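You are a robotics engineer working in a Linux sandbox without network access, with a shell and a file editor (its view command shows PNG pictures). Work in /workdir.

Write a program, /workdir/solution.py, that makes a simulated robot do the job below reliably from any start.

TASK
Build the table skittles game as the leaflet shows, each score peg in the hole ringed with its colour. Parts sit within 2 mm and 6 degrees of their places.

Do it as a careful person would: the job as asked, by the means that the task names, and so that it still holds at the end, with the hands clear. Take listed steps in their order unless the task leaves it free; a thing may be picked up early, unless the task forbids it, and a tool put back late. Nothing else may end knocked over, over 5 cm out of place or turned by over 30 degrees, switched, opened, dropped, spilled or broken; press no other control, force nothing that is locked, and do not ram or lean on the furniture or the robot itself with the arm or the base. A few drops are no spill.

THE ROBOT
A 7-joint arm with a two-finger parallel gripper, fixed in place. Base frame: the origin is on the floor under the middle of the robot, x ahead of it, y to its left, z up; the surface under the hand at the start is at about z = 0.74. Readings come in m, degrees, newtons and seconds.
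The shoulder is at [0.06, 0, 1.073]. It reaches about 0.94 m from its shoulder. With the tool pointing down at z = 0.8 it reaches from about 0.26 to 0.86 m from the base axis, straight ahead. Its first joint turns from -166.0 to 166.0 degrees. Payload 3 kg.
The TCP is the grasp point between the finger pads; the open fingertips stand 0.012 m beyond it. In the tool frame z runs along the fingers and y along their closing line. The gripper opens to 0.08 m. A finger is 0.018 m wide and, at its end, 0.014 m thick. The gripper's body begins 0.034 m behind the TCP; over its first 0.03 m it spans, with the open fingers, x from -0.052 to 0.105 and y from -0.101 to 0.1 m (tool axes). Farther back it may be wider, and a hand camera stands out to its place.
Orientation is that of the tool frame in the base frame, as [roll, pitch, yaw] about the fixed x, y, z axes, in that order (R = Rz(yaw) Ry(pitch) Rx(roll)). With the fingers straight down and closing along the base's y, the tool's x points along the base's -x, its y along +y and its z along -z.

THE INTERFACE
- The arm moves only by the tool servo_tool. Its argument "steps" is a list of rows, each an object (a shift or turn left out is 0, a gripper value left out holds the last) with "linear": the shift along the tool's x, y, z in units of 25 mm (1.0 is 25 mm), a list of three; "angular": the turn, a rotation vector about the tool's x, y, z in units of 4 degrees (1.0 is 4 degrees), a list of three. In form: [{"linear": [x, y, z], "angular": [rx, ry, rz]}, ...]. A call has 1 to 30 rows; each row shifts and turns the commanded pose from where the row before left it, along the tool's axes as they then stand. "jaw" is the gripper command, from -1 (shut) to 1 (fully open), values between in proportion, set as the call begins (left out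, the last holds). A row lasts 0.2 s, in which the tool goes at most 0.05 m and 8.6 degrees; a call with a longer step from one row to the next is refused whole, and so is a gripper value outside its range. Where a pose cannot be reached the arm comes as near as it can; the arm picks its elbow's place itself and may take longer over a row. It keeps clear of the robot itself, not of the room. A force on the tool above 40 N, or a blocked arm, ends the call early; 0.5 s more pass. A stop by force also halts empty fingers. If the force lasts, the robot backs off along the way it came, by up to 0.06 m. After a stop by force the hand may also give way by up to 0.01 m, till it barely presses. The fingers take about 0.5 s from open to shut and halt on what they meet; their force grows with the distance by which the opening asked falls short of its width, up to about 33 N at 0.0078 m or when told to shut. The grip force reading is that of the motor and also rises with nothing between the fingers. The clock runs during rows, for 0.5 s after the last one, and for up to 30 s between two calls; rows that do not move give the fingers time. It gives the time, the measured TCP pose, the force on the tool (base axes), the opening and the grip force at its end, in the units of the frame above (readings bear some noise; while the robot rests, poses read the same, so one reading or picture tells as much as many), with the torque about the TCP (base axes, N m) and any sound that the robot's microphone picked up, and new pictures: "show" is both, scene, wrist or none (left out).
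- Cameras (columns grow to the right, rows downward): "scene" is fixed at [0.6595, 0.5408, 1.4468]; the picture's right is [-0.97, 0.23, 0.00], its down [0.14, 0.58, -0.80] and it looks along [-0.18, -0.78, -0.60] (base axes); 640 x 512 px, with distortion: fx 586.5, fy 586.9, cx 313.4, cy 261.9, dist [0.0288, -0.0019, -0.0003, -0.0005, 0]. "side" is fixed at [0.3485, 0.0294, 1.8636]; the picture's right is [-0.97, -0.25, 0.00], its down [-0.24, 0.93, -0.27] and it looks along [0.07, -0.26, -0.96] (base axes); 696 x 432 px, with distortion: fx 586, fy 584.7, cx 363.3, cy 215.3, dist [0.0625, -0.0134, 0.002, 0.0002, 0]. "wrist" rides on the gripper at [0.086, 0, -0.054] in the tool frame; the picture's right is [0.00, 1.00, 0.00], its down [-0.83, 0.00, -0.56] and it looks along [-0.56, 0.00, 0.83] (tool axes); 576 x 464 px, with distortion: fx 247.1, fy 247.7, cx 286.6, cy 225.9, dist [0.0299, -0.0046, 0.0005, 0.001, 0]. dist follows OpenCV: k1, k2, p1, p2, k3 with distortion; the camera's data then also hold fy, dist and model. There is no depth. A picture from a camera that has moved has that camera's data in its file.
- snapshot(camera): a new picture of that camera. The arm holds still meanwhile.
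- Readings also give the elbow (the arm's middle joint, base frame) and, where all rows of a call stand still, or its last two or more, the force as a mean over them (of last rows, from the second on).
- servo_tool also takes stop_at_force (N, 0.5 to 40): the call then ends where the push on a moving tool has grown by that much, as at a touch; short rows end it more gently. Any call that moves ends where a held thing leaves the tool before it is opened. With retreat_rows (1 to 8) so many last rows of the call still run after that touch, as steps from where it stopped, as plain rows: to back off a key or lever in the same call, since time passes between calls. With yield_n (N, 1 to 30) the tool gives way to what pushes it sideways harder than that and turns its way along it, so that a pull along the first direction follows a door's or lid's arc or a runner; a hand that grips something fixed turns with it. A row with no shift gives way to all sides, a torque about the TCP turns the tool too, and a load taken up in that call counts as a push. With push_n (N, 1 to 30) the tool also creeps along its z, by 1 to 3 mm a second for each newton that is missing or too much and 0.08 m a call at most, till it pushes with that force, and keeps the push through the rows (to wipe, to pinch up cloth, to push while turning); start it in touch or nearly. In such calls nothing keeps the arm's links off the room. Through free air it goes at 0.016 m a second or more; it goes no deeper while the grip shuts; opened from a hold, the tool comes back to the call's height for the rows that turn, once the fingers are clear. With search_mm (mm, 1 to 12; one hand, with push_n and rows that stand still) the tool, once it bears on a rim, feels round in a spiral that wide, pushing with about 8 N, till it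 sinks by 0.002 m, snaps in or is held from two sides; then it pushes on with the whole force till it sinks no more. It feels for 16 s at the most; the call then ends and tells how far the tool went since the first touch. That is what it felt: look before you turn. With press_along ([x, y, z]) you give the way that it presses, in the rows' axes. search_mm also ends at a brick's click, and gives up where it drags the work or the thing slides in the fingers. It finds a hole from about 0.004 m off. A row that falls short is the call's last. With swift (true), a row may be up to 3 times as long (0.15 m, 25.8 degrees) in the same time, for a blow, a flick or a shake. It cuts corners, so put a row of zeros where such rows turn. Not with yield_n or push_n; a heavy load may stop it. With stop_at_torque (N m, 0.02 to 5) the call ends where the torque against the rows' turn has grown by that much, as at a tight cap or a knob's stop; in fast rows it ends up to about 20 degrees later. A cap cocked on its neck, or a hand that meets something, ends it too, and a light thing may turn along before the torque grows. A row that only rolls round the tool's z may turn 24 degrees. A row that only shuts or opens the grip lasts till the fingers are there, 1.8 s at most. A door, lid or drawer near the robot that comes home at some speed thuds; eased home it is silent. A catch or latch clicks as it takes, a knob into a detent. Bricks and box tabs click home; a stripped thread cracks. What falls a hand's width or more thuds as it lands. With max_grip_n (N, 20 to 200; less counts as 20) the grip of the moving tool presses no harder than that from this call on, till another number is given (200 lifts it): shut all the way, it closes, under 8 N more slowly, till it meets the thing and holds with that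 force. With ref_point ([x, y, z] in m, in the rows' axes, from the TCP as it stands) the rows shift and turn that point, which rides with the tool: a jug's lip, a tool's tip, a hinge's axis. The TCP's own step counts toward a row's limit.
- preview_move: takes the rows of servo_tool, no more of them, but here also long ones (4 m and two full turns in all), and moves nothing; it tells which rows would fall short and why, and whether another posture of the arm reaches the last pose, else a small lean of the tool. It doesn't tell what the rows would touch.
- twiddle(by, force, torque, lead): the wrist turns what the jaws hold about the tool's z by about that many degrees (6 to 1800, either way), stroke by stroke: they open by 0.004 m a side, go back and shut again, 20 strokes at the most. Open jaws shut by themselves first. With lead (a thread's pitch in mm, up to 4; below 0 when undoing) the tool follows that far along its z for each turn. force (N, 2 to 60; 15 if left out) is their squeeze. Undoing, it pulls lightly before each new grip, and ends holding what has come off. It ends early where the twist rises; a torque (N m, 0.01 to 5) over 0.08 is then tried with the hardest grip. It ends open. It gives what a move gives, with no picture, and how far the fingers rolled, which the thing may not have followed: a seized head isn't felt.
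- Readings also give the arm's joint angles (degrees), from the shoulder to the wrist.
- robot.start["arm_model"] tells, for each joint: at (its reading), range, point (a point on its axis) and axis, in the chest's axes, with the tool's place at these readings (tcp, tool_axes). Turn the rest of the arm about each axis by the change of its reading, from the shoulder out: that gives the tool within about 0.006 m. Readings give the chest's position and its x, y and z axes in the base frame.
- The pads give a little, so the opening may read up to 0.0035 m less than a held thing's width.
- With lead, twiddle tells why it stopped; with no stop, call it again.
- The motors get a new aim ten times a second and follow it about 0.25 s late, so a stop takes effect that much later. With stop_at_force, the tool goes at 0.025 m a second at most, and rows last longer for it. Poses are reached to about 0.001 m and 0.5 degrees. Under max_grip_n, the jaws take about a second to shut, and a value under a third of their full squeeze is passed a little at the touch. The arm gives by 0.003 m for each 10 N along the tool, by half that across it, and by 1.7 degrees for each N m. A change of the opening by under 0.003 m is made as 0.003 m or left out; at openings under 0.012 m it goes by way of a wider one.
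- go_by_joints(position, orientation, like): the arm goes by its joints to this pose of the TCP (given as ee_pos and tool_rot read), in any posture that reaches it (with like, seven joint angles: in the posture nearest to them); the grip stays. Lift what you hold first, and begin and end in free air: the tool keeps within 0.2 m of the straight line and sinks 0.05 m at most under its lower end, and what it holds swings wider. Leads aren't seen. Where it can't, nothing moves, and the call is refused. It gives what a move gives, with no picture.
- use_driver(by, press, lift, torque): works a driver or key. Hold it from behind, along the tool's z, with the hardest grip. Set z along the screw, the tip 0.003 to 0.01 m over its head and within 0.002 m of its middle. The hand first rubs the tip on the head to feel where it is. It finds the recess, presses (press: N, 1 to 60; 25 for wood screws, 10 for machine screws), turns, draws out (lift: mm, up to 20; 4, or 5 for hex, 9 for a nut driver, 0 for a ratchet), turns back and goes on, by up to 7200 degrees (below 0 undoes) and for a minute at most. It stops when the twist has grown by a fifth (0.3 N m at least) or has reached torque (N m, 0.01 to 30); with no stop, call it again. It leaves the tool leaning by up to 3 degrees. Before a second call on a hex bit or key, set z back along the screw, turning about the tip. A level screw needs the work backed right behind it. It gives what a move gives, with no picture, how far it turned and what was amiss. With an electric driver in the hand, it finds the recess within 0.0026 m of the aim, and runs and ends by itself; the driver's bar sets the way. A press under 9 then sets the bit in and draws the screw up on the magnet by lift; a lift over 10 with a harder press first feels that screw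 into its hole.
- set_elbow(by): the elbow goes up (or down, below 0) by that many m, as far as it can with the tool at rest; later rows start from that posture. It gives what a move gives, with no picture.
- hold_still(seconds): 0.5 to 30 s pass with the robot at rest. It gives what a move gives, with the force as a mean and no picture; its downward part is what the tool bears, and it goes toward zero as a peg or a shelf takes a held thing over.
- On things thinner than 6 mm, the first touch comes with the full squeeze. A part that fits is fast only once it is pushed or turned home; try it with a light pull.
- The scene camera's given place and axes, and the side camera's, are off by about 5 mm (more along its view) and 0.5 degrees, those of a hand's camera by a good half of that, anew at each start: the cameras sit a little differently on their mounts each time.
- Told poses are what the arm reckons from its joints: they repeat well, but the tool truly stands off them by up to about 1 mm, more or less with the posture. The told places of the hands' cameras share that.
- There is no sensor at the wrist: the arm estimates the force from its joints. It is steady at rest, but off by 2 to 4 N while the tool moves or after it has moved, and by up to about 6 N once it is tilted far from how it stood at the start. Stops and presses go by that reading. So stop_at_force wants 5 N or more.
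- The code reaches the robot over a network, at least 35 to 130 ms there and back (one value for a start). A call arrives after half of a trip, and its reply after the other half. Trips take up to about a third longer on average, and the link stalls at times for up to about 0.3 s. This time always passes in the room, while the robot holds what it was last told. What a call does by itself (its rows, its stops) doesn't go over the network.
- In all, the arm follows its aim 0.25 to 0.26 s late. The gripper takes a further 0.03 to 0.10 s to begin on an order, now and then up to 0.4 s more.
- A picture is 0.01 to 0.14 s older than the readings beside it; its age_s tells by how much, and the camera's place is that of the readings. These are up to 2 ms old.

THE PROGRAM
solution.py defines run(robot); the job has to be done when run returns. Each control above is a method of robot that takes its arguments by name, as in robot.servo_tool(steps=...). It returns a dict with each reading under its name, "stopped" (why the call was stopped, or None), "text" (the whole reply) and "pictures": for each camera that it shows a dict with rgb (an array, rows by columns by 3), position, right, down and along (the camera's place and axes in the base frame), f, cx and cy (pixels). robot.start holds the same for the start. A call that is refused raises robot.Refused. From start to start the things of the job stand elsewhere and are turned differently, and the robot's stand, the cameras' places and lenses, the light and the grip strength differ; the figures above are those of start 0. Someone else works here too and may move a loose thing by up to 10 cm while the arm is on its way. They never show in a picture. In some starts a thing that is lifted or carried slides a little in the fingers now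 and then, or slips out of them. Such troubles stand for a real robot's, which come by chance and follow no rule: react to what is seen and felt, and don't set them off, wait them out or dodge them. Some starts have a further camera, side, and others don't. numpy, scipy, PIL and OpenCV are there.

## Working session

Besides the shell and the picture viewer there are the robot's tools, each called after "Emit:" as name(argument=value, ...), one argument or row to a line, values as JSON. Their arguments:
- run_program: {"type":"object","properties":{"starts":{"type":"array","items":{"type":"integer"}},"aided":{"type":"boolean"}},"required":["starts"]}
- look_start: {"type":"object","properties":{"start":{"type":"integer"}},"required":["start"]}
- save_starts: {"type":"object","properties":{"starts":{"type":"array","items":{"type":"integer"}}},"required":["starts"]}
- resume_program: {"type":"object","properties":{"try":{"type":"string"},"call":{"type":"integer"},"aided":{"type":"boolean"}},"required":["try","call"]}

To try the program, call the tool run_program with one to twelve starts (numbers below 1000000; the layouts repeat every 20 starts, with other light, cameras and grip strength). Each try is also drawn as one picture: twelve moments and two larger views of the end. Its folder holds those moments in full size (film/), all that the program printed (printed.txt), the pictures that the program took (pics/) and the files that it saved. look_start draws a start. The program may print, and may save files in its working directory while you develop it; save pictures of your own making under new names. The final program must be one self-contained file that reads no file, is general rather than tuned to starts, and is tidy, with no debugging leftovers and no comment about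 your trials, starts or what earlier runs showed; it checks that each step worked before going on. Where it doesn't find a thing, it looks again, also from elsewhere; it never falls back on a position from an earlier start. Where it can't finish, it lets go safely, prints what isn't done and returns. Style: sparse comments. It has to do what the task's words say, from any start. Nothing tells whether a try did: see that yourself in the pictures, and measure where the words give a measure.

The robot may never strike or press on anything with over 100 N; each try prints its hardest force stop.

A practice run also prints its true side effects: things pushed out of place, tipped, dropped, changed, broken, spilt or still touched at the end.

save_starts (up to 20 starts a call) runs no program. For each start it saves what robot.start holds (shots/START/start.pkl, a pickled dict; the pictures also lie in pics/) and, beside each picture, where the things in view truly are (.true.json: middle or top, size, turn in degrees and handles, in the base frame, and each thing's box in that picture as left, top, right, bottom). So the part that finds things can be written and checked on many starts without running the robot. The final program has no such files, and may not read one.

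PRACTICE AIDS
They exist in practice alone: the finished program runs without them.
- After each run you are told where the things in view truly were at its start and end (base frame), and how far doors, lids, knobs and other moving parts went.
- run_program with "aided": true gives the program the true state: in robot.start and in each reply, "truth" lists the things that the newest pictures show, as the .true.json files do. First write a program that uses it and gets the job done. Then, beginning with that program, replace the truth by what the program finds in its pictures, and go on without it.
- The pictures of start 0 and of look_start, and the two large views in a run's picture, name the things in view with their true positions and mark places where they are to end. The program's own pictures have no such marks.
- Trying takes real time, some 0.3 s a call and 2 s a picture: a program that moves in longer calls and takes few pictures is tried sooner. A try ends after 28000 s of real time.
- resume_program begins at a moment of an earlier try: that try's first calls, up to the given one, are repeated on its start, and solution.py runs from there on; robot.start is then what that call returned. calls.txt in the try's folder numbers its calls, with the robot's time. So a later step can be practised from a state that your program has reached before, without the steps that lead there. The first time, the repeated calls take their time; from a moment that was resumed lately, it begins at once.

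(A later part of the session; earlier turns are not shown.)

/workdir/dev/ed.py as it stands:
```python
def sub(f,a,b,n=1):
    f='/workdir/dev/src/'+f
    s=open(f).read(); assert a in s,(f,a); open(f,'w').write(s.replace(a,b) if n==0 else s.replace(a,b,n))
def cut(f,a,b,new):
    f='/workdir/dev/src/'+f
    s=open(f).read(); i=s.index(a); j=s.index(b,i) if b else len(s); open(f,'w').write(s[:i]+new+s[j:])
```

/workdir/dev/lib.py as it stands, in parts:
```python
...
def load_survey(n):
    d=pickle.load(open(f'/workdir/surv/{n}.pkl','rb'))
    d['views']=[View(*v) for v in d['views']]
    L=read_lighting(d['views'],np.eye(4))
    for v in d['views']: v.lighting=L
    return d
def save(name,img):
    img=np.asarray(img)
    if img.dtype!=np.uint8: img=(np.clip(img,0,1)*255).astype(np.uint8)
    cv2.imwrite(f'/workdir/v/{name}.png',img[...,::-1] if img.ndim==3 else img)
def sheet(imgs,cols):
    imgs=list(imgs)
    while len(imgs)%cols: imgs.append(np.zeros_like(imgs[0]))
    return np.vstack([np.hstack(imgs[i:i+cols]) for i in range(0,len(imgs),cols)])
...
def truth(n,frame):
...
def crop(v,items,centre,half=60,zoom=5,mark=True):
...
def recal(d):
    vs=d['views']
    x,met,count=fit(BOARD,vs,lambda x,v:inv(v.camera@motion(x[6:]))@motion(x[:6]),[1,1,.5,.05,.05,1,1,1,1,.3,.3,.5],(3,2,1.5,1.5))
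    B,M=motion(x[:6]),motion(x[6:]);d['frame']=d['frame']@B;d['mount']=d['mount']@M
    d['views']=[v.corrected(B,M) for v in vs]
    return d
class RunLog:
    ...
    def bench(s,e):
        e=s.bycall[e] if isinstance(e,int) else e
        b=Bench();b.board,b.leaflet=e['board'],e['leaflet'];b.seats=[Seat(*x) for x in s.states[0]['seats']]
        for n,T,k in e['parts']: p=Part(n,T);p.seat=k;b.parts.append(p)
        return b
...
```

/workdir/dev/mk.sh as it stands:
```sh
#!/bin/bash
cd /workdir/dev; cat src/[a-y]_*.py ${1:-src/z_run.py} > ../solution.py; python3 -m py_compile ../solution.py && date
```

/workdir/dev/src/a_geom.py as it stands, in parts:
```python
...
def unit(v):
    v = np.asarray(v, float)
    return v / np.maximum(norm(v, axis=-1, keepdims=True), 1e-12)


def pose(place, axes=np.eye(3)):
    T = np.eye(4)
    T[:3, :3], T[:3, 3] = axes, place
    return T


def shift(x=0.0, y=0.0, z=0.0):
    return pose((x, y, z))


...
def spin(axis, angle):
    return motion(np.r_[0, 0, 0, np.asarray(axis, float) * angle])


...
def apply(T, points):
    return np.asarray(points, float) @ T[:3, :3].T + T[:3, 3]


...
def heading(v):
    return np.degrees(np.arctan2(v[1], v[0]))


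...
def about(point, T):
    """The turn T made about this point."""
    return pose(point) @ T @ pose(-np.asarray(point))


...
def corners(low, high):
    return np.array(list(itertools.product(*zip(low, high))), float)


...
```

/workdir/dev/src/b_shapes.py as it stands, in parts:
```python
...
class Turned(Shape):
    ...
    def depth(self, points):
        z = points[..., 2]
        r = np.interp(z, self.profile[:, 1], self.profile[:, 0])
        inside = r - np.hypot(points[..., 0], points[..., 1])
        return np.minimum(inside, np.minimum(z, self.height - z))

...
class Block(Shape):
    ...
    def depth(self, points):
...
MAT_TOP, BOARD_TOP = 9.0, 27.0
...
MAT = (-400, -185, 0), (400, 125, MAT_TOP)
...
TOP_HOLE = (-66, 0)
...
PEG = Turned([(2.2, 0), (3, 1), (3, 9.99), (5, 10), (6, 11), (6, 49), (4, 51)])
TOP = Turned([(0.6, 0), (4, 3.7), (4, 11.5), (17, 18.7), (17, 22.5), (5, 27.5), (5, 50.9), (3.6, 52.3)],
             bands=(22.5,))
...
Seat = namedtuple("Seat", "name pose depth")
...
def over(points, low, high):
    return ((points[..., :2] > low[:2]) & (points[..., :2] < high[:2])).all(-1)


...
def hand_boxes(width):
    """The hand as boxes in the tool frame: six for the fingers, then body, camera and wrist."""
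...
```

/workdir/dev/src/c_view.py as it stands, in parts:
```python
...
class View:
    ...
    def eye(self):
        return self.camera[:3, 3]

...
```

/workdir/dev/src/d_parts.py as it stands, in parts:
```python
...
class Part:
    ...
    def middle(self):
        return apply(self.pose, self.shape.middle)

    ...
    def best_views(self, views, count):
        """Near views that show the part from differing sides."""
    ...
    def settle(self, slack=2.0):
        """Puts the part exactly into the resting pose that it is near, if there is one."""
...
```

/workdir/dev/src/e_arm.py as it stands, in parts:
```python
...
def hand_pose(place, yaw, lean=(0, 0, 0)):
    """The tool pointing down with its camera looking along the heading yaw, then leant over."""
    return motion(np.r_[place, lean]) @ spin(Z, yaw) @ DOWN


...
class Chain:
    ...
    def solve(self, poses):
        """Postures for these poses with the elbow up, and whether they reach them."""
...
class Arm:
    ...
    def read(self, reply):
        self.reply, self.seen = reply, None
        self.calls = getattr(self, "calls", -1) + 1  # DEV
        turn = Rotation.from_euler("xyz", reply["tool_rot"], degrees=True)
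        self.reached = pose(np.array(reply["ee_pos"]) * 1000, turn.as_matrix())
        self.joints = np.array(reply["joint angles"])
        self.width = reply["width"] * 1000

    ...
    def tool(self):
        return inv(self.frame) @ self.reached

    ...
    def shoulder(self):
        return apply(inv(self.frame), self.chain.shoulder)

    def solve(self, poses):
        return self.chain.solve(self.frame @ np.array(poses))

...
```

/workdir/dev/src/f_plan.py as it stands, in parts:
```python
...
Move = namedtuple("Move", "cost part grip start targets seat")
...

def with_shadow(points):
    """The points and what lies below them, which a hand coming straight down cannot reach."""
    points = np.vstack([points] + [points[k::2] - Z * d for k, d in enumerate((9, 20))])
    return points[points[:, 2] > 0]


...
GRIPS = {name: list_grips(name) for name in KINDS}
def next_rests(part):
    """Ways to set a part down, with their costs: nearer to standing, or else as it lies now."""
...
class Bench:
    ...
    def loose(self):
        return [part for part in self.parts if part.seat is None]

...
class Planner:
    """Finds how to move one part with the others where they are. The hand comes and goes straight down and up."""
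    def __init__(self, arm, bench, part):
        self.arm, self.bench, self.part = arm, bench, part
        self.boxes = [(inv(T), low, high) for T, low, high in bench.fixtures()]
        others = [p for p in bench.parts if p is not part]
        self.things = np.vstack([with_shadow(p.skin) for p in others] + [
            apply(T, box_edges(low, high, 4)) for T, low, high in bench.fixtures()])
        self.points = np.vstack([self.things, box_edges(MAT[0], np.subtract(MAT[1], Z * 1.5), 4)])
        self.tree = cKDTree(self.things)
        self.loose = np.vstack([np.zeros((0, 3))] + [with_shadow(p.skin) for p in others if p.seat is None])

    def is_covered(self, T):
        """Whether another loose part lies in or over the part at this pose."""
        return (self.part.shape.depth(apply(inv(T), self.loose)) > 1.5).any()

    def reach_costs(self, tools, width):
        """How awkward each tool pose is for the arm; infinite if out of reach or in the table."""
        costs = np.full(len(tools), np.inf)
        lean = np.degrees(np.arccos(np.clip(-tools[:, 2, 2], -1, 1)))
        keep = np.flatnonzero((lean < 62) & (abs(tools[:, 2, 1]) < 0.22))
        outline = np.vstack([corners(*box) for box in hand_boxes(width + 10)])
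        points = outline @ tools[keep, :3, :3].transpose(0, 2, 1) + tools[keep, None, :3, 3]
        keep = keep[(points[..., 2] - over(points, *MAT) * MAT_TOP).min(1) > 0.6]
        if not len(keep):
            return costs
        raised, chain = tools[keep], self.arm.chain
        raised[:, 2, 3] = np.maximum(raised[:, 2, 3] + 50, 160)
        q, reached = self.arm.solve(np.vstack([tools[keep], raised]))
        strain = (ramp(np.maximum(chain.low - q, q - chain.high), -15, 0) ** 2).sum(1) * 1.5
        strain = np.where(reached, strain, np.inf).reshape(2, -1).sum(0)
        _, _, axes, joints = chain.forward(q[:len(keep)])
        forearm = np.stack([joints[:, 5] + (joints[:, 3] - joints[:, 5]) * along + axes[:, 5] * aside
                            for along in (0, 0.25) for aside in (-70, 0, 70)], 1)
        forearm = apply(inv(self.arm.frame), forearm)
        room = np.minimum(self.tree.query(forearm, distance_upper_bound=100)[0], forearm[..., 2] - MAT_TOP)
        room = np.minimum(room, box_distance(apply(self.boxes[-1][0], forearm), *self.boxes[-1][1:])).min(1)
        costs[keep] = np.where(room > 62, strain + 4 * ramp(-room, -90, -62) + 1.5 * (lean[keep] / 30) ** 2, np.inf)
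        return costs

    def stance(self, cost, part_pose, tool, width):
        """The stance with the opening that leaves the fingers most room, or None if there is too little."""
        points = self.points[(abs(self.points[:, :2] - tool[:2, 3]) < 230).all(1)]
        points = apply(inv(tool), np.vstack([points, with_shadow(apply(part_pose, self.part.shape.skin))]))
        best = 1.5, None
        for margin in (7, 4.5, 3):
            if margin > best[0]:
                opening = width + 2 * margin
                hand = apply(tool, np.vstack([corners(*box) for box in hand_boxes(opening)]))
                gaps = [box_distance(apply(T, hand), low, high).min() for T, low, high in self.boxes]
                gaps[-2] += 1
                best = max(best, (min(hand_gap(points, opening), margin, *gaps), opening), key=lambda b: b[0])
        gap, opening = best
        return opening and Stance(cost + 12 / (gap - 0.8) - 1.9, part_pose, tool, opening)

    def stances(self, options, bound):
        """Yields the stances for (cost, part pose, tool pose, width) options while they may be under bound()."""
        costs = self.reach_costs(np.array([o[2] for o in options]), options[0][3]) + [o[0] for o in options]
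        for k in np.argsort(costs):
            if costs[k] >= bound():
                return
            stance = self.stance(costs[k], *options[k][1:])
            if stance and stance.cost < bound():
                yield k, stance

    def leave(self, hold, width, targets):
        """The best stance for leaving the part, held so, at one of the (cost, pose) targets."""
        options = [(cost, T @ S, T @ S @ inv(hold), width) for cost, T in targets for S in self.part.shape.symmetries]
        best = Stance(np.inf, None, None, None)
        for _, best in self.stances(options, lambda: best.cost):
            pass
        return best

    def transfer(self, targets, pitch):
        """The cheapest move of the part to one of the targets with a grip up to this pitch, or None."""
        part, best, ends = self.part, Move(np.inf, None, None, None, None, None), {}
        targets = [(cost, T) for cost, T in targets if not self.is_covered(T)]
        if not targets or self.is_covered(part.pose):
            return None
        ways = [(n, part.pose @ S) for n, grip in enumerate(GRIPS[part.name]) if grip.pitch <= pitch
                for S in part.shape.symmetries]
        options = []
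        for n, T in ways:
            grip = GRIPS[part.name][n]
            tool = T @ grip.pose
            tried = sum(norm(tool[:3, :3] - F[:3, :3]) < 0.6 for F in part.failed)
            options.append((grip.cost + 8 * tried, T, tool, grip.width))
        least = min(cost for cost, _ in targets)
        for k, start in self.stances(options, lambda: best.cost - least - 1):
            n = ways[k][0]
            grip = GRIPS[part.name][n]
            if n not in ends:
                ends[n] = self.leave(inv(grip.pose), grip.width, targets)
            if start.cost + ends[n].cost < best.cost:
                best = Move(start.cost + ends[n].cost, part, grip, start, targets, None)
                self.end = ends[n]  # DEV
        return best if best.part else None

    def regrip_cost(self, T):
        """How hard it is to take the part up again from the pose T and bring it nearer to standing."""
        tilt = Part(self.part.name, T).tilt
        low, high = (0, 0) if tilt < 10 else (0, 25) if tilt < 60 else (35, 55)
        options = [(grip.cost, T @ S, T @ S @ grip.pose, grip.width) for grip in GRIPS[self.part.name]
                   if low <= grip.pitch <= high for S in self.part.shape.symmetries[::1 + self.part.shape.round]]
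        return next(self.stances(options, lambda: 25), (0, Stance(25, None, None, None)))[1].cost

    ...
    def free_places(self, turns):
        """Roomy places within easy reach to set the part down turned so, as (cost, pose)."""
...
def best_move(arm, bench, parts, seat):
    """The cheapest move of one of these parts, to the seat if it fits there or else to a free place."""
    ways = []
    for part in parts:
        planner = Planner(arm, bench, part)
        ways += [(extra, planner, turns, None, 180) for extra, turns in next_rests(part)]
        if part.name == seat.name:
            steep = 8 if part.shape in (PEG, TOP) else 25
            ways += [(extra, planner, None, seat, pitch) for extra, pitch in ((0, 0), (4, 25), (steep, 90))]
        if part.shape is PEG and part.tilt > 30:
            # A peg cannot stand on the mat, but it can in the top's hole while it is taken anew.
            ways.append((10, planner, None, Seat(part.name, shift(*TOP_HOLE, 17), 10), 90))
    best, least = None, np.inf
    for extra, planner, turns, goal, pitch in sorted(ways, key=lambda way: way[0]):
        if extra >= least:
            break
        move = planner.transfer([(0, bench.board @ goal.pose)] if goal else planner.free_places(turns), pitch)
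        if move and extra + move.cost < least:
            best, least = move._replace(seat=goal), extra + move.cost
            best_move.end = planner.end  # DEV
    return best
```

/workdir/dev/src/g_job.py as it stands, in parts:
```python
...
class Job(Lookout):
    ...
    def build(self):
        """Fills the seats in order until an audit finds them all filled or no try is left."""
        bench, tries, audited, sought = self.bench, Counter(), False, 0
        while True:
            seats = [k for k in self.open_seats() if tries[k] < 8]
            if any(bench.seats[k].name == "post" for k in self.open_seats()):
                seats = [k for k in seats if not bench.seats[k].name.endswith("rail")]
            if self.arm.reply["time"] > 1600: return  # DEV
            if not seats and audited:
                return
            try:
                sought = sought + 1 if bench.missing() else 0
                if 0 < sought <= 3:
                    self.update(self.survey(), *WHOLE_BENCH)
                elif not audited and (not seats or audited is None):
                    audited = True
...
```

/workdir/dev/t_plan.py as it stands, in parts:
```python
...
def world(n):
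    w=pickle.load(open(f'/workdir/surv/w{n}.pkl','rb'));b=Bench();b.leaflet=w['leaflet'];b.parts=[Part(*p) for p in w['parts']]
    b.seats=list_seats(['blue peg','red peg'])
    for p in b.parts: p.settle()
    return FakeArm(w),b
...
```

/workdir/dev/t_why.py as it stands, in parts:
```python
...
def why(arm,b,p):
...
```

View /workdir/v/a.png

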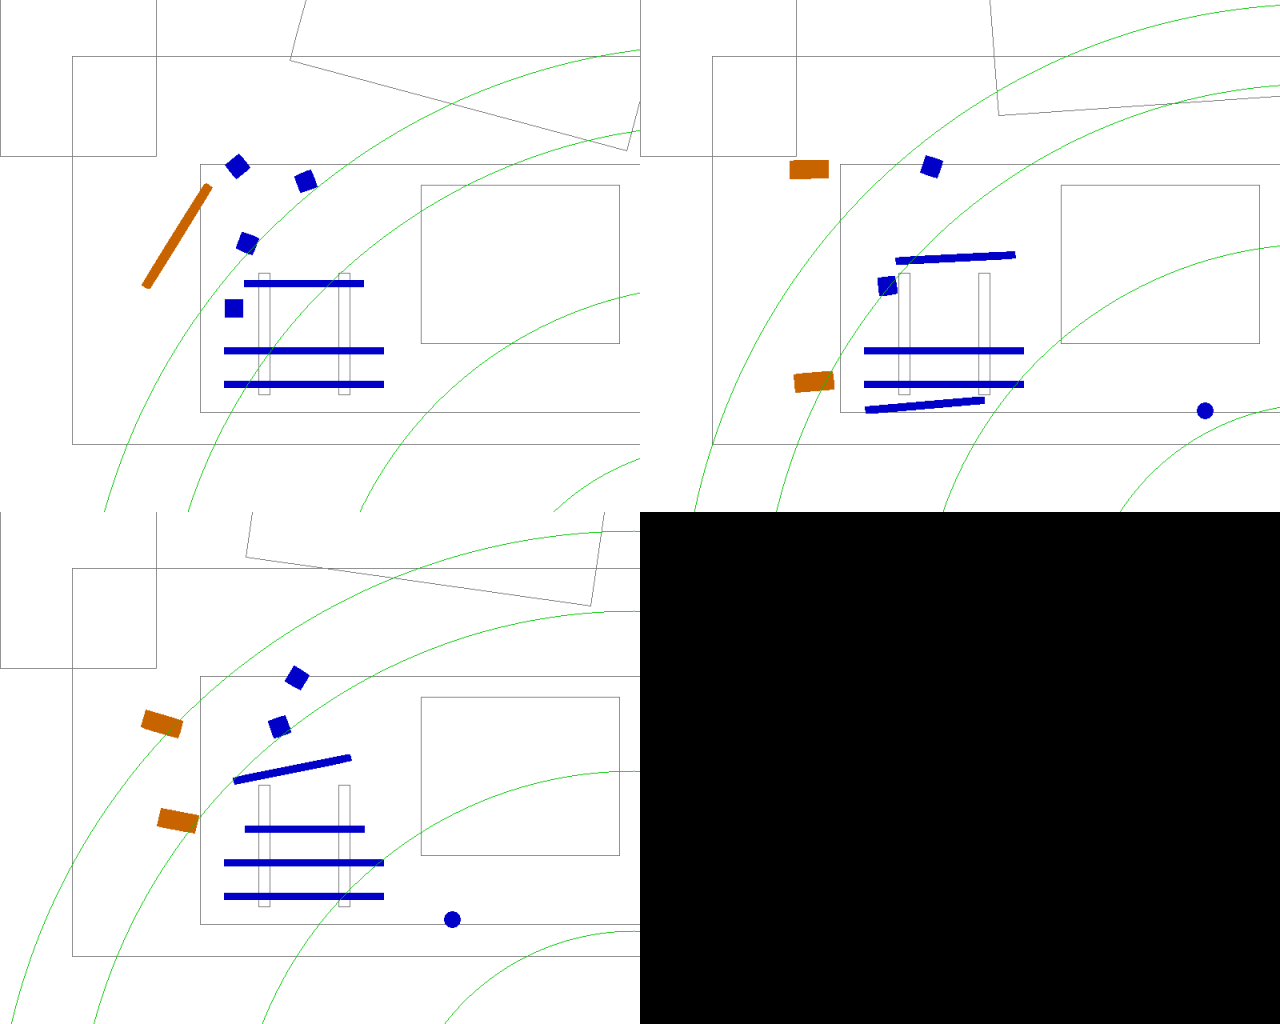

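```bash
cd /workdir; cat > /tmp/r.py <<'EOF'
src=open('/workdir/dev/t_why.py').read().split("\nif __name__=='__main__':\n    ims")[0];exec(src)
arm,b=world(1);c=arm.chain;print(c.low,c.high,c.zero);print(c.points.round(),c.tool[:3,3])
out=unit((np.array([-429,35,0])-arm.shoulder)*[1,1,0]);side=np.cross(Z,out)
for z in (20,70,160):
  for mode,yaw in (('pitch cam up',180),('pitch cam down',0),('roll',90),('roll',-90)):
    r=[]
    for lean in (0,10,15,20,25,35,45,55):
        ds=np.arange(740,1000,4);Ts=[hand_pose(arm.shoulder*[1,1,0]+out*d+Z*z,heading(out)+yaw,-side*lean) for d in ds]
        q,ok=arm.solve(Ts);r.append(int(ds[ok].max()) if ok.any() else 0)
    print(z,mode,r,q[ok][-1].round() if ok.any() else '')
for n in range(20):
    arm,b=world(n);d=[norm((p.middle-arm.shoulder)[:2]) for p in b.parts];k=np.argsort(d);print(n,arm.shoulder.round(),'far',[(b.parts[i].name,int(d[i]),int(b.parts[i].tilt)) for i in k[-2:]],'near',int(d[k[0]]))
EOF
python3 /tmp/r.py
```

```text
[-159.  -94. -159.   29. -159.  -27. -195.] [159.  94. 159. 169. 159. 174. 105.] [ 52.29  -5.45   0.21 126.5    0.02  58.93  52.5 ]
[[  60.    0. 1073.]
 [  60.    0. 1073.]
 [  42.  -24. 1387.]
 [  92.   42. 1395.]
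 [ 318.  336. 1268.]
 [ 318.  336. 1268.]
 [ 371.  406. 1161.]] [ 371.4  406.1 1060.9]
20 pitch cam up [796, 828, 844, 856, 864, 880, 888, 884] [  51.   91.    0.   39.    1.   -5. -181.]
20 pitch cam down [796, 828, 844, 856, 864, 880, 888, 884] [51. 91.  0. 39.  1. -5. -0.]
20 roll [796, 828, 844, 856, 864, 880, 888, 884] [ 51.  91.   0.  39.   1.  -5. -90.]
20 roll [796, 828, 844, 856, 864, 880, 888, 884] [51. 91.  0. 39.  1. -5. 89.]
70 pitch cam up [804, 836, 852, 864, 876, 892, 904, 904] [  50.   88.    0.   36.    0.    1. -180.]
70 pitch cam down [804, 836, 852, 864, 876, 892, 904, 904] [50. 88.  0. 36.  0.  1. -0.]
70 roll [804, 836, 852, 864, 876, 892, 904, 904] [ 50.  88.   0.  36.   0.   1. -90.]
70 roll [804, 836, 852, 864, 876, 892, 904, 904] [50. 88.  0. 36.  0.  1. 90.]
160 pitch cam up [804, 840, 856, 872, 884, 908, 920, 928] [  50.   84.    0.   30.    0.   11. -180.]
160 pitch cam down [804, 840, 856, 872, 884, 908, 920, 928] [50. 84.  0. 30.  0. 11. -0.]
160 roll [804, 840, 856, 872, 884, 908, 920, 928] [ 50.  84.   0.  30.   0.  11. -90.]
160 roll [804, 840, 856, 872, 884, 908, 920, 928] [50. 84.  0. 30.  0. 11. 90.]
0 [  58. -442.  333.] far [('skittle', 643, 0), ('post', 729, 0)] near 335
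1 [ 250. -525.  333.] far [('short rail', 880, 6), ('post', 884, 0)] near 357
2 [ 142. -493.  333.] far [('short rail', 729, 0), ('post', 792, 0)] near 332
3 [  92. -493.  333.] far [('skittle', 726, 93), ('post', 742, 0)] near 431
4 [-158. -493.  333.] far [('skittle', 749, 0), ('top', 760, 0)] near 342
5 [ 142. -542.  332.] far [('post', 776, 0), ('post', 814, 0)] near 360
6 [  93. -592.  333.] far [('post', 796, 0), ('short rail', 830, 89)] near 402
7 [ 143. -593.  332.] far [('short rail', 823, 0), ('post', 853, 0)] near 443
8 [  -5. -494.  333.] far [('skittle', 709, 93), ('skittle', 755, 93)] near 424
9 [ 142. -543.  332.] far [('post', 757, 0), ('post', 846, 89)] near 364
10 [ 142. -543.  333.] far [('short rail', 762, 0), ('post', 832, 90)] near 367
11 [  92. -593.  333.] far [('post', 771, 0), ('post', 800, 0)] near 437
12 [  57. -443.  331.] far [('skittle', 673, 93), ('post', 702, 0)] near 309
13 [  42. -493.  333.] far [('skittle', 702, 0), ('short rail', 752, 0)] near 413
14 [  92. -543.  332.] far [('post', 765, 0), ('post', 828, 90)] near 383
15 [ 200. -474.  333.] far [('post', 768, 0), ('post', 871, 90)] near 296
16 [ -89. -645.  333.] far [('blue peg', 820, 0), ('top', 870, 0)] near 510
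17 [ 143. -493.  333.] far [('post', 712, 90), ('post', 828, 0)] near 331
18 [ 100. -425.  333.] far [('post', 667, 0), ('post', 685, 90)] near 244
19 [ 142. -493.  334.] far [('post', 745, 0), ('post', 811, 90)] near 317
```

```bash
cd /workdir; cat > /tmp/r.py <<'EOF'
src=open('/workdir/dev/t_why.py').read().split("\nif __name__=='__main__':\n    ims")[0];exec(src)
ims=[]
for n,pos in ((1,(-429,35)),(15,(-439,119))):
    arm,b=world(n);p=min(b.parts,key=lambda p:norm(p.middle[:2]-pos));d=recal(load_survey(n))
    for v in p.best_views(d['views'],3): ims.append(crop(v,[(p.shape,p.pose)],p.middle,110,2,mark=False))
    print([ (t['kind'],t['c'].round(),t['yaw'],t['tilt']) for t in truth(n,d['frame']) if norm(t['c'][:2]-pos)<10])
save('a',sheet(ims,3))
EOF
python3 /tmp/r.py
```

```text
[('short rail', array([-429.,   35.,   19.]), np.float64(58.007682764992495), 8)]
[('post', array([-439.,  120.,   10.]), np.float64(263.98340263191596), 90)]
```

View /workdir/v/a.png

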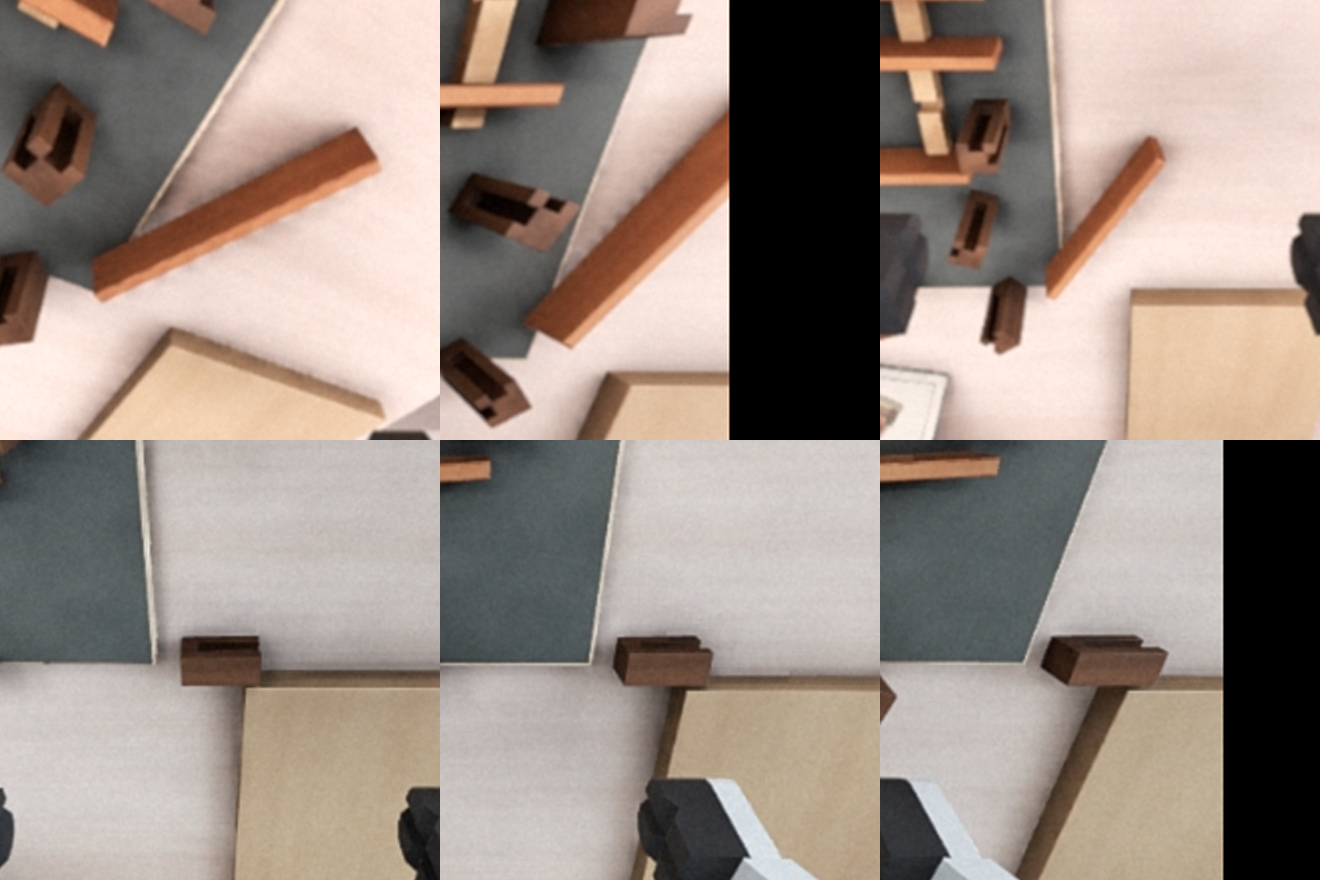

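```bash
cd /workdir; cat > /tmp/r.py <<'EOF'
src=open('/workdir/dev/t_why.py').read().split("\nif __name__=='__main__':\n    ims")[0];exec(src)
arm,b=world(19)
for k,seat in enumerate(b.seats[:4]):
    for tr in range(3):
        pl=[p for p in b.loose() if p.name==seat.name]
        move=best_move(arm,b,pl,seat);p=move.part;end=best_move.end;p.pose=end.part_pose
        if move.seat is seat: p.seat=k;break
        p.settle()
        if k==3:
            why(arm,b,p);P=Planner(arm,b,p);print('regrip',P.regrip_cost(p.pose))
            for extra,turns in next_rests(p):
                t=P.free_places(turns);m=P.transfer(t,180);print(extra,[round(c) for c,_ in t][:12],m and (m.cost,m.grip.pitch,P.end.cost))
EOF
python3 /tmp/r.py
```

```text
post [-360.   85.   20.] [[-0.0, 0.87, -0.5], [0.0, -0.5, -0.87], [-1.0, -0.0, 0.0]] covered False dist 765.4590027075153
options 620 lean ok 140 finite 42
   (np.float64(0.03548387096775962), 90, array([-3.,  0., 26.]), np.float64(0.0), 36)
   (np.float64(0.03548387096775962), 90, array([-3.,  0., 26.]), np.float64(0.0), 36)
   (np.float64(0.03548387096775962), 90, array([-6.,  0., 26.]), np.float64(0.0), 36)
   (np.float64(0.03548387096775962), 90, array([-6.,  0., 26.]), np.float64(0.0), 36)
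   (np.float64(0.09214978282318365), 90, array([-6.,  0., 36.]), np.float64(0.0), 36)
   (np.float64(0.09214978282318365), 90, array([-6.,  0., 36.]), np.float64(0.0), 36)
  stances 39
regrip 4.473140608335656
10 [6, 6, 6, 7, 7, 8, 6, 6, 7, 8, 8, 8] None
28 [12, 32, 12, 32, 32, 32, 12, 16, 11, 32, 32, 20] (np.float64(13.280605597410895), 90, np.float64(10.943395662271366))
post [-340.   85.   20.] [[-0.0, 0.5, -0.87], [0.0, -0.87, -0.5], [-1.0, -0.0, 0.0]] covered False dist 752.4916026245377
options 620 lean ok 140 finite 33
   (np.float64(0.03548387096774186), 90, array([-3.,  0., 36.]), np.float64(0.0), 36)
   (np.float64(0.03548387096774186), 90, array([-6.,  0., 36.]), np.float64(0.0), 36)
   (np.float64(0.03548387096774186), 90, array([-3.,  0., 44.]), np.float64(0.0), 36)
   (np.float64(0.03548387096774186), 90, array([-6.,  0., 44.]), np.float64(0.0), 36)
   (np.float64(0.03548387096775074), 90, array([-3.,  0., 26.]), np.float64(0.0), 36)
   (np.float64(0.03548387096775074), 90, array([-6.,  0., 26.]), np.float64(0.0), 36)
  stances 30
regrip 4.553512294385092
10 [6, 6, 6, 7, 8, 7, 6, 6, 6, 7, 8, 8] None
28 [12, 32, 12, 32, 32, 32, 16, 12, 11, 32, 32, 20] (np.float64(11.94574244824926), 90, np.float64(10.910258577281517))
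post [-340.   85.   20.] [[-0.0, 0.5, -0.87], [0.0, -0.87, -0.5], [-1.0, -0.0, 0.0]] covered False dist 752.4916026245377
options 620 lean ok 140 finite 33
   (np.float64(0.03548387096774186), 90, array([-3.,  0., 36.]), np.float64(0.0), 36)
   (np.float64(0.03548387096774186), 90, array([-6.,  0., 36.]), np.float64(0.0), 36)
   (np.float64(0.03548387096774186), 90, array([-3.,  0., 44.]), np.float64(0.0), 36)
   (np.float64(0.03548387096774186), 90, array([-6.,  0., 44.]), np.float64(0.0), 36)
   (np.float64(0.03548387096775074), 90, array([-3.,  0., 26.]), np.float64(0.0), 36)
   (np.float64(0.03548387096775074), 90, array([-6.,  0., 26.]), np.float64(0.0), 36)
  stances 30
regrip 4.553512294385092
10 [6, 6, 6, 7, 8, 7, 6, 6, 6, 7, 8, 8] None
28 [12, 32, 12, 32, 32, 32, 16, 12, 11, 32, 32, 20] (np.float64(11.94574244824926), 90, np.float64(10.910258577281517))
```

```bash
cd /workdir; cat >> /tmp/r.py <<'EOF'
t=P.free_places([np.eye(4)]);print(len(t),[(T[:3,3].round(),P.is_covered(T)) for c,T in t[:8]])
for g in GRIPS['post']:
    tool=p.pose@g.pose;c=P.reach_costs(tool[None],22)[0]
    if np.isfinite(c) and g.pitch<78: 
        st=P.stance(c,p.pose,tool,22);print(g.pitch,g.pose[:3,3].round(),c.round(1),st and st.cost,P.leave(inv(g.pose),22,t).cost)
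EOF
python3 /tmp/r.py | tail -20
```

```text
28 [12, 32, 12, 32, 32, 32, 16, 12, 11, 32, 32, 20] (np.float64(11.94574244824926), 90, np.float64(10.910258577281517))
post [-340.   85.   20.] [[-0.0, 0.5, -0.87], [0.0, -0.87, -0.5], [-1.0, -0.0, 0.0]] covered False dist 752.4916026245377
options 620 lean ok 140 finite 33
   (np.float64(0.03548387096774186), 90, array([-3.,  0., 36.]), np.float64(0.0), 36)
   (np.float64(0.03548387096774186), 90, array([-6.,  0., 36.]), np.float64(0.0), 36)
   (np.float64(0.03548387096774186), 90, array([-3.,  0., 44.]), np.float64(0.0), 36)
   (np.float64(0.03548387096774186), 90, array([-6.,  0., 44.]), np.float64(0.0), 36)
   (np.float64(0.03548387096775074), 90, array([-3.,  0., 26.]), np.float64(0.0), 36)
   (np.float64(0.03548387096775074), 90, array([-6.,  0., 26.]), np.float64(0.0), 36)
  stances 30
regrip 4.553512294385092
10 [6, 6, 6, 7, 8, 7, 6, 6, 6, 7, 8, 8] None
28 [12, 32, 12, 32, 32, 32, 16, 12, 11, 32, 32, 20] (np.float64(11.94574244824926), 90, np.float64(10.910258577281517))
72 [(array([-200.,  100.,    9.]), np.False_), (array([-300.,  100.,    9.]), np.False_), (array([-380.,   85.,    9.]), np.False_), (array([340., -20.,   9.]), np.False_), (array([180., -20.,   9.]), np.False_), (array([-460., -110.,    0.]), np.False_), (array([-300.,  100.,    9.]), np.False_), (array([-200.,  100.,    9.]), np.False_)]
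55 [-6.  0. 36.] 2.0 2.72017896105176 inf
65 [-6.  0. 36.] 1.0 1.0771505376344268 inf
55 [-6.  0. 44.] 2.1 2.7680296794287806 inf
65 [-6.  0. 44.] 1.0 1.077150537634418 inf
55 [-6.  0. 26.] 2.0 2.7186306741046757 inf
65 [-6.  0. 26.] 1.0 1.0771505376344268 inf
```

```bash
cd /workdir; cat > /tmp/e4.py <<'EOF'
exec(open('/workdir/dev/ed.py').read())
sub('f_plan.py','''(0, 25) if tilt < 60 else (35, 55)''','''(0, 25) if tilt < 60 else (35, 45)''')
sub('f_plan.py','''(abs(tools[:, 2, 1]) < 0.22))
        outline = np.vstack([corners(*box) for box in hand_boxes(width + 10)])
        points = outline @ tools[keep, :3, :3].transpose(0, 2, 1) + tools[keep, None, :3, 3]
        keep = keep[(points[..., 2] - over(points, *MAT) * MAT_TOP).min(1) > 0.6]
''','''(abs(tools[:, 2, 1]) < 0.37))
        points = hand_corners(width + 6) @ tools[keep, :3, :3].transpose(0, 2, 1) + tools[keep, None, :3, 3]
        keep = keep[is_aloft(points)]
''')
sub('f_plan.py','''def with_shadow(points):''','''def hand_corners(opening):
    return np.vstack([corners(*box) for box in hand_boxes(opening)])


def is_aloft(points):
    return (points[..., 2] - over(points, *MAT) * MAT_TOP).min(-1) > 0.6


def with_shadow(points):''')
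sub('f_plan.py','''            if margin > best[0]:
                opening = width + 2 * margin
                hand = apply(tool, np.vstack([corners(*box) for box in hand_boxes(opening)]))
''','''            opening = width + 2 * margin
            hand = apply(tool, hand_corners(opening))
            if margin > best[0] and opening <= 80 and is_aloft(hand):
''')
sub('f_plan.py','''        costs = self.reach_costs(np.array([o[2] for o in options]), options[0][3]) + [o[0] for o in options]
''','''        costs, _, tools, widths = zip(*options)
        costs = self.reach_costs(np.array(tools), min(widths)) + costs
''')
cut('f_plan.py','''    def transfer(self, targets, pitch):''','''        least = min(cost for cost, _ in targets)''','''    def skews(self, tool, width):
        """Tool poses near this one from which the closing fingers swing the part square, with costs and widths."""
        for yaw in (-45, -30, -15, 0, 15, 30, 45):
            turn = about(tool[:3, 3], spin(Z, yaw))
            if not (self.part.shape.depth(apply(inv(turn @ self.part.pose), self.nearby)) > 1).any():
                for roll in (-18, -9, 0, 9, 18):
                    skewed = turn @ about(tool[:3, 3], spin(unit(np.cross(tool[:3, 1], Z)), roll)) @ tool
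                    off = np.radians(np.hypot(yaw, roll))
                    yield off * 15, skewed, width / np.cos(off) + 20 * np.tan(off)

    def transfer(self, targets, pitch, askew=False):
        """The cheapest move of the part to one of the targets with a grip up to this pitch, or None."""
        part, best, ends = self.part, Move(np.inf, None, None, None, None, None), {}
        targets = [(cost, T) for cost, T in targets if not self.is_covered(T)]
        if not targets or self.is_covered(part.pose):
            return None
        ways, options = [], []
        for (n, grip), S in itertools.product(enumerate(GRIPS[part.name]), part.shape.symmetries):
            square = part.pose @ S @ grip.pose
            if grip.pitch > pitch or square[2, 2] > -0.45 or abs(square[2, 1]) > 0.22:
                continue
            for cost, tool, width in self.skews(square, grip.width) if askew else [(0, square, grip.width)]:
                tried = sum(norm(tool[:3, :3] - F[:3, :3]) < 0.6 for F in part.failed)
                ways.append(n)
                options.append((grip.cost + cost + 8 * tried, part.pose @ S, tool, width))
        if not options:
            return None
''')
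sub('f_plan.py','''            n = ways[k][0]
''','''            n = ways[k]
''')
sub('f_plan.py','''        self.tree = cKDTree(self.things)
''','''        self.nearby = self.points[norm(self.points - part.middle, axis=1) < np.ptp(part.shape.skin, axis=0).max()]
        self.tree = cKDTree(self.things)
''')
cut('f_plan.py','''    ways = []
    for part in parts:''','''        if move and extra''','''    ways = []
    for part in parts:
        planner = Planner(arm, bench, part)
        ways += [(extra + 30 * askew, planner, turns, None, 180, askew)
                 for extra, turns in next_rests(part) for askew in (False, True)]
        if part.name == seat.name:
            steep = 8 if part.shape in (PEG, TOP) else 25
            ways += [(extra, planner, None, seat, pitch, False) for extra, pitch in ((0, 0), (4, 25), (steep, 90))]
        if part.shape is PEG and part.tilt > 30:
            # A peg cannot stand on the mat, but it can in the top's hole while it is taken anew.
            ways.append((10, planner, None, Seat(part.name, shift(*TOP_HOLE, 17), 10), 90, False))
    best, least = None, np.inf
    for extra, planner, turns, goal, pitch, askew in sorted(ways, key=lambda way: way[0]):
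        if extra >= least:
            break
        targets = [(0, bench.board @ goal.pose)] if goal else planner.free_places(turns)
        move = planner.transfer(targets, pitch, askew)
''')
EOF
python3 /tmp/e4.py; dev/mk.sh; (python3 dev/t_plan.py 1 19 > /tmp/a.txt &);  python3 dev/t_plan.py 15; sleep 20; cat /tmp/a.txt
```

```text
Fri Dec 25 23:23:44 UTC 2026
15 2 post [-433. -147.   11.] t90 p90 [ 0.  3. 36.] | L0 o36 c1 | L0 o36 c13 [-448.  -89.] t90
15 2 post [-460. -110.   11.] t90 p45 [ 0.  6. 36.] | L45 o36 c5 | L45 o36 c10 [-220.  100.] t0
15 3 post [-439.  119.   11.] t90 p135 [-6.  0. 26.] | L44 o65 c27 | L44 o36 c35 [-199.   97.] t90
15 3 post [-220.   85.   20.] t90 p78 [-3.  0. 36.] | L12 o36 c1 | L12 o31 c14 [-321.   73.] t90
15 3 post [-300.   85.   20.] t90 p45 [-6.  0. 36.] | L45 o36 c6 | L45 o36 c9 [-220.  100.] t0
15 5 long rail [-271. -150.   26.] t0 p12 [64.  0. 21.] | L12 o14 c8 | L11 o22 c0 SEAT
15 14 skittle [  56. -183.   40.] t0 p12 [ 0.  0. 54.] | L11 o29 c1 | L11 o29 c0 SEAT
15 15 skittle [ 220. -179.   40.] t0 p25 [ 0.  0. 54.] | L24 o29 c1 | L24 o29 c1 SEAT
15 16 skittle [442. -73.   9.] t93 p90 [ 0.  6. 54.] | L3 o29 c2 | L3 o29 c11 [ 329. -110.] t93
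15 16 skittle [ 360. -110.   18.] t93 p45 [ 0.  8. 54.] | L48 o29 c7 | L45 o29 c7 [ 380. -110.] t0
15 37s worst 8
1 1 post [-341.   26.   33.] t0 p12 [ 0.  0. 36.] | L11 o36 c0 | L11 o36 c0 SEAT
1 2 post [-268.  104.   33.] t0 p12 [ 0.  0. 36.] | L12 o36 c0 | L11 o36 c0 SEAT
1 3 post [-353.  122.   33.] t0 p35 [ 0.  0. 44.] | L35 o36 c3 | L35 o36 c2 SEAT
1 7 short rail [-429.   35.   19.] t6 p35 [25.  0. 21.] | L40 o48 c24 | L35 o22 c10 [-380.  -65.] t0
1 17s worst 4
```

```bash
cd /workdir; sleep 20; cat /tmp/a.txt | tail -8; sed -i 's/> 1600: return/> 2000: return/' dev/src/g_job.py; sed -i 's/if re.fullmatch(r.\\d+ \\d+s \[a-z \]+.*continue/XX/' /dev/null; dev/mk.sh; python3 -m pyflakes solution.py 2>/dev/null | head
```

```text
19 2 post [-460.  -65.   11.] t90 p45 [-6.  0. 36.] | L45 o36 c5 | L45 o36 c10 [-300.  100.] t0
19 3 post [-448.   65.   11.] t90 p112 [-6.  0. 36.] | L21 o36 c3 | L21 o36 c33 [-339.   97.] t90
19 3 post [-360.   85.   20.] t90 p78 [-3.  0. 36.] | L12 o36 c1 | L12 o31 c18 [-361.   73.] t90
19 3 post [-340.   85.   20.] t90 p55 [-6.  0. 36.] | L34 o36 c4 | L54 o36 c11 [-300.  100.] t0
19 15 skittle [ 201. -181.   40.] t0 p12 [ 0.  0. 54.] | L11 o29 c1 | L11 o29 c0 SEAT
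19 16 skittle [349. 187.   9.] t93 p90 [ 0.  6. 54.] | L3 o29 c2 | L3 o29 c10 [391. -65.] t93
19 16 skittle [360. -65.  18.] t93 p45 [ 0.  8. 54.] | L48 o29 c7 | L45 o29 c6 [380. -65.] t0
19 41s worst 9
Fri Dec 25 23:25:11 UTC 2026sed: couldn't edit /dev/null: not a regular file
```

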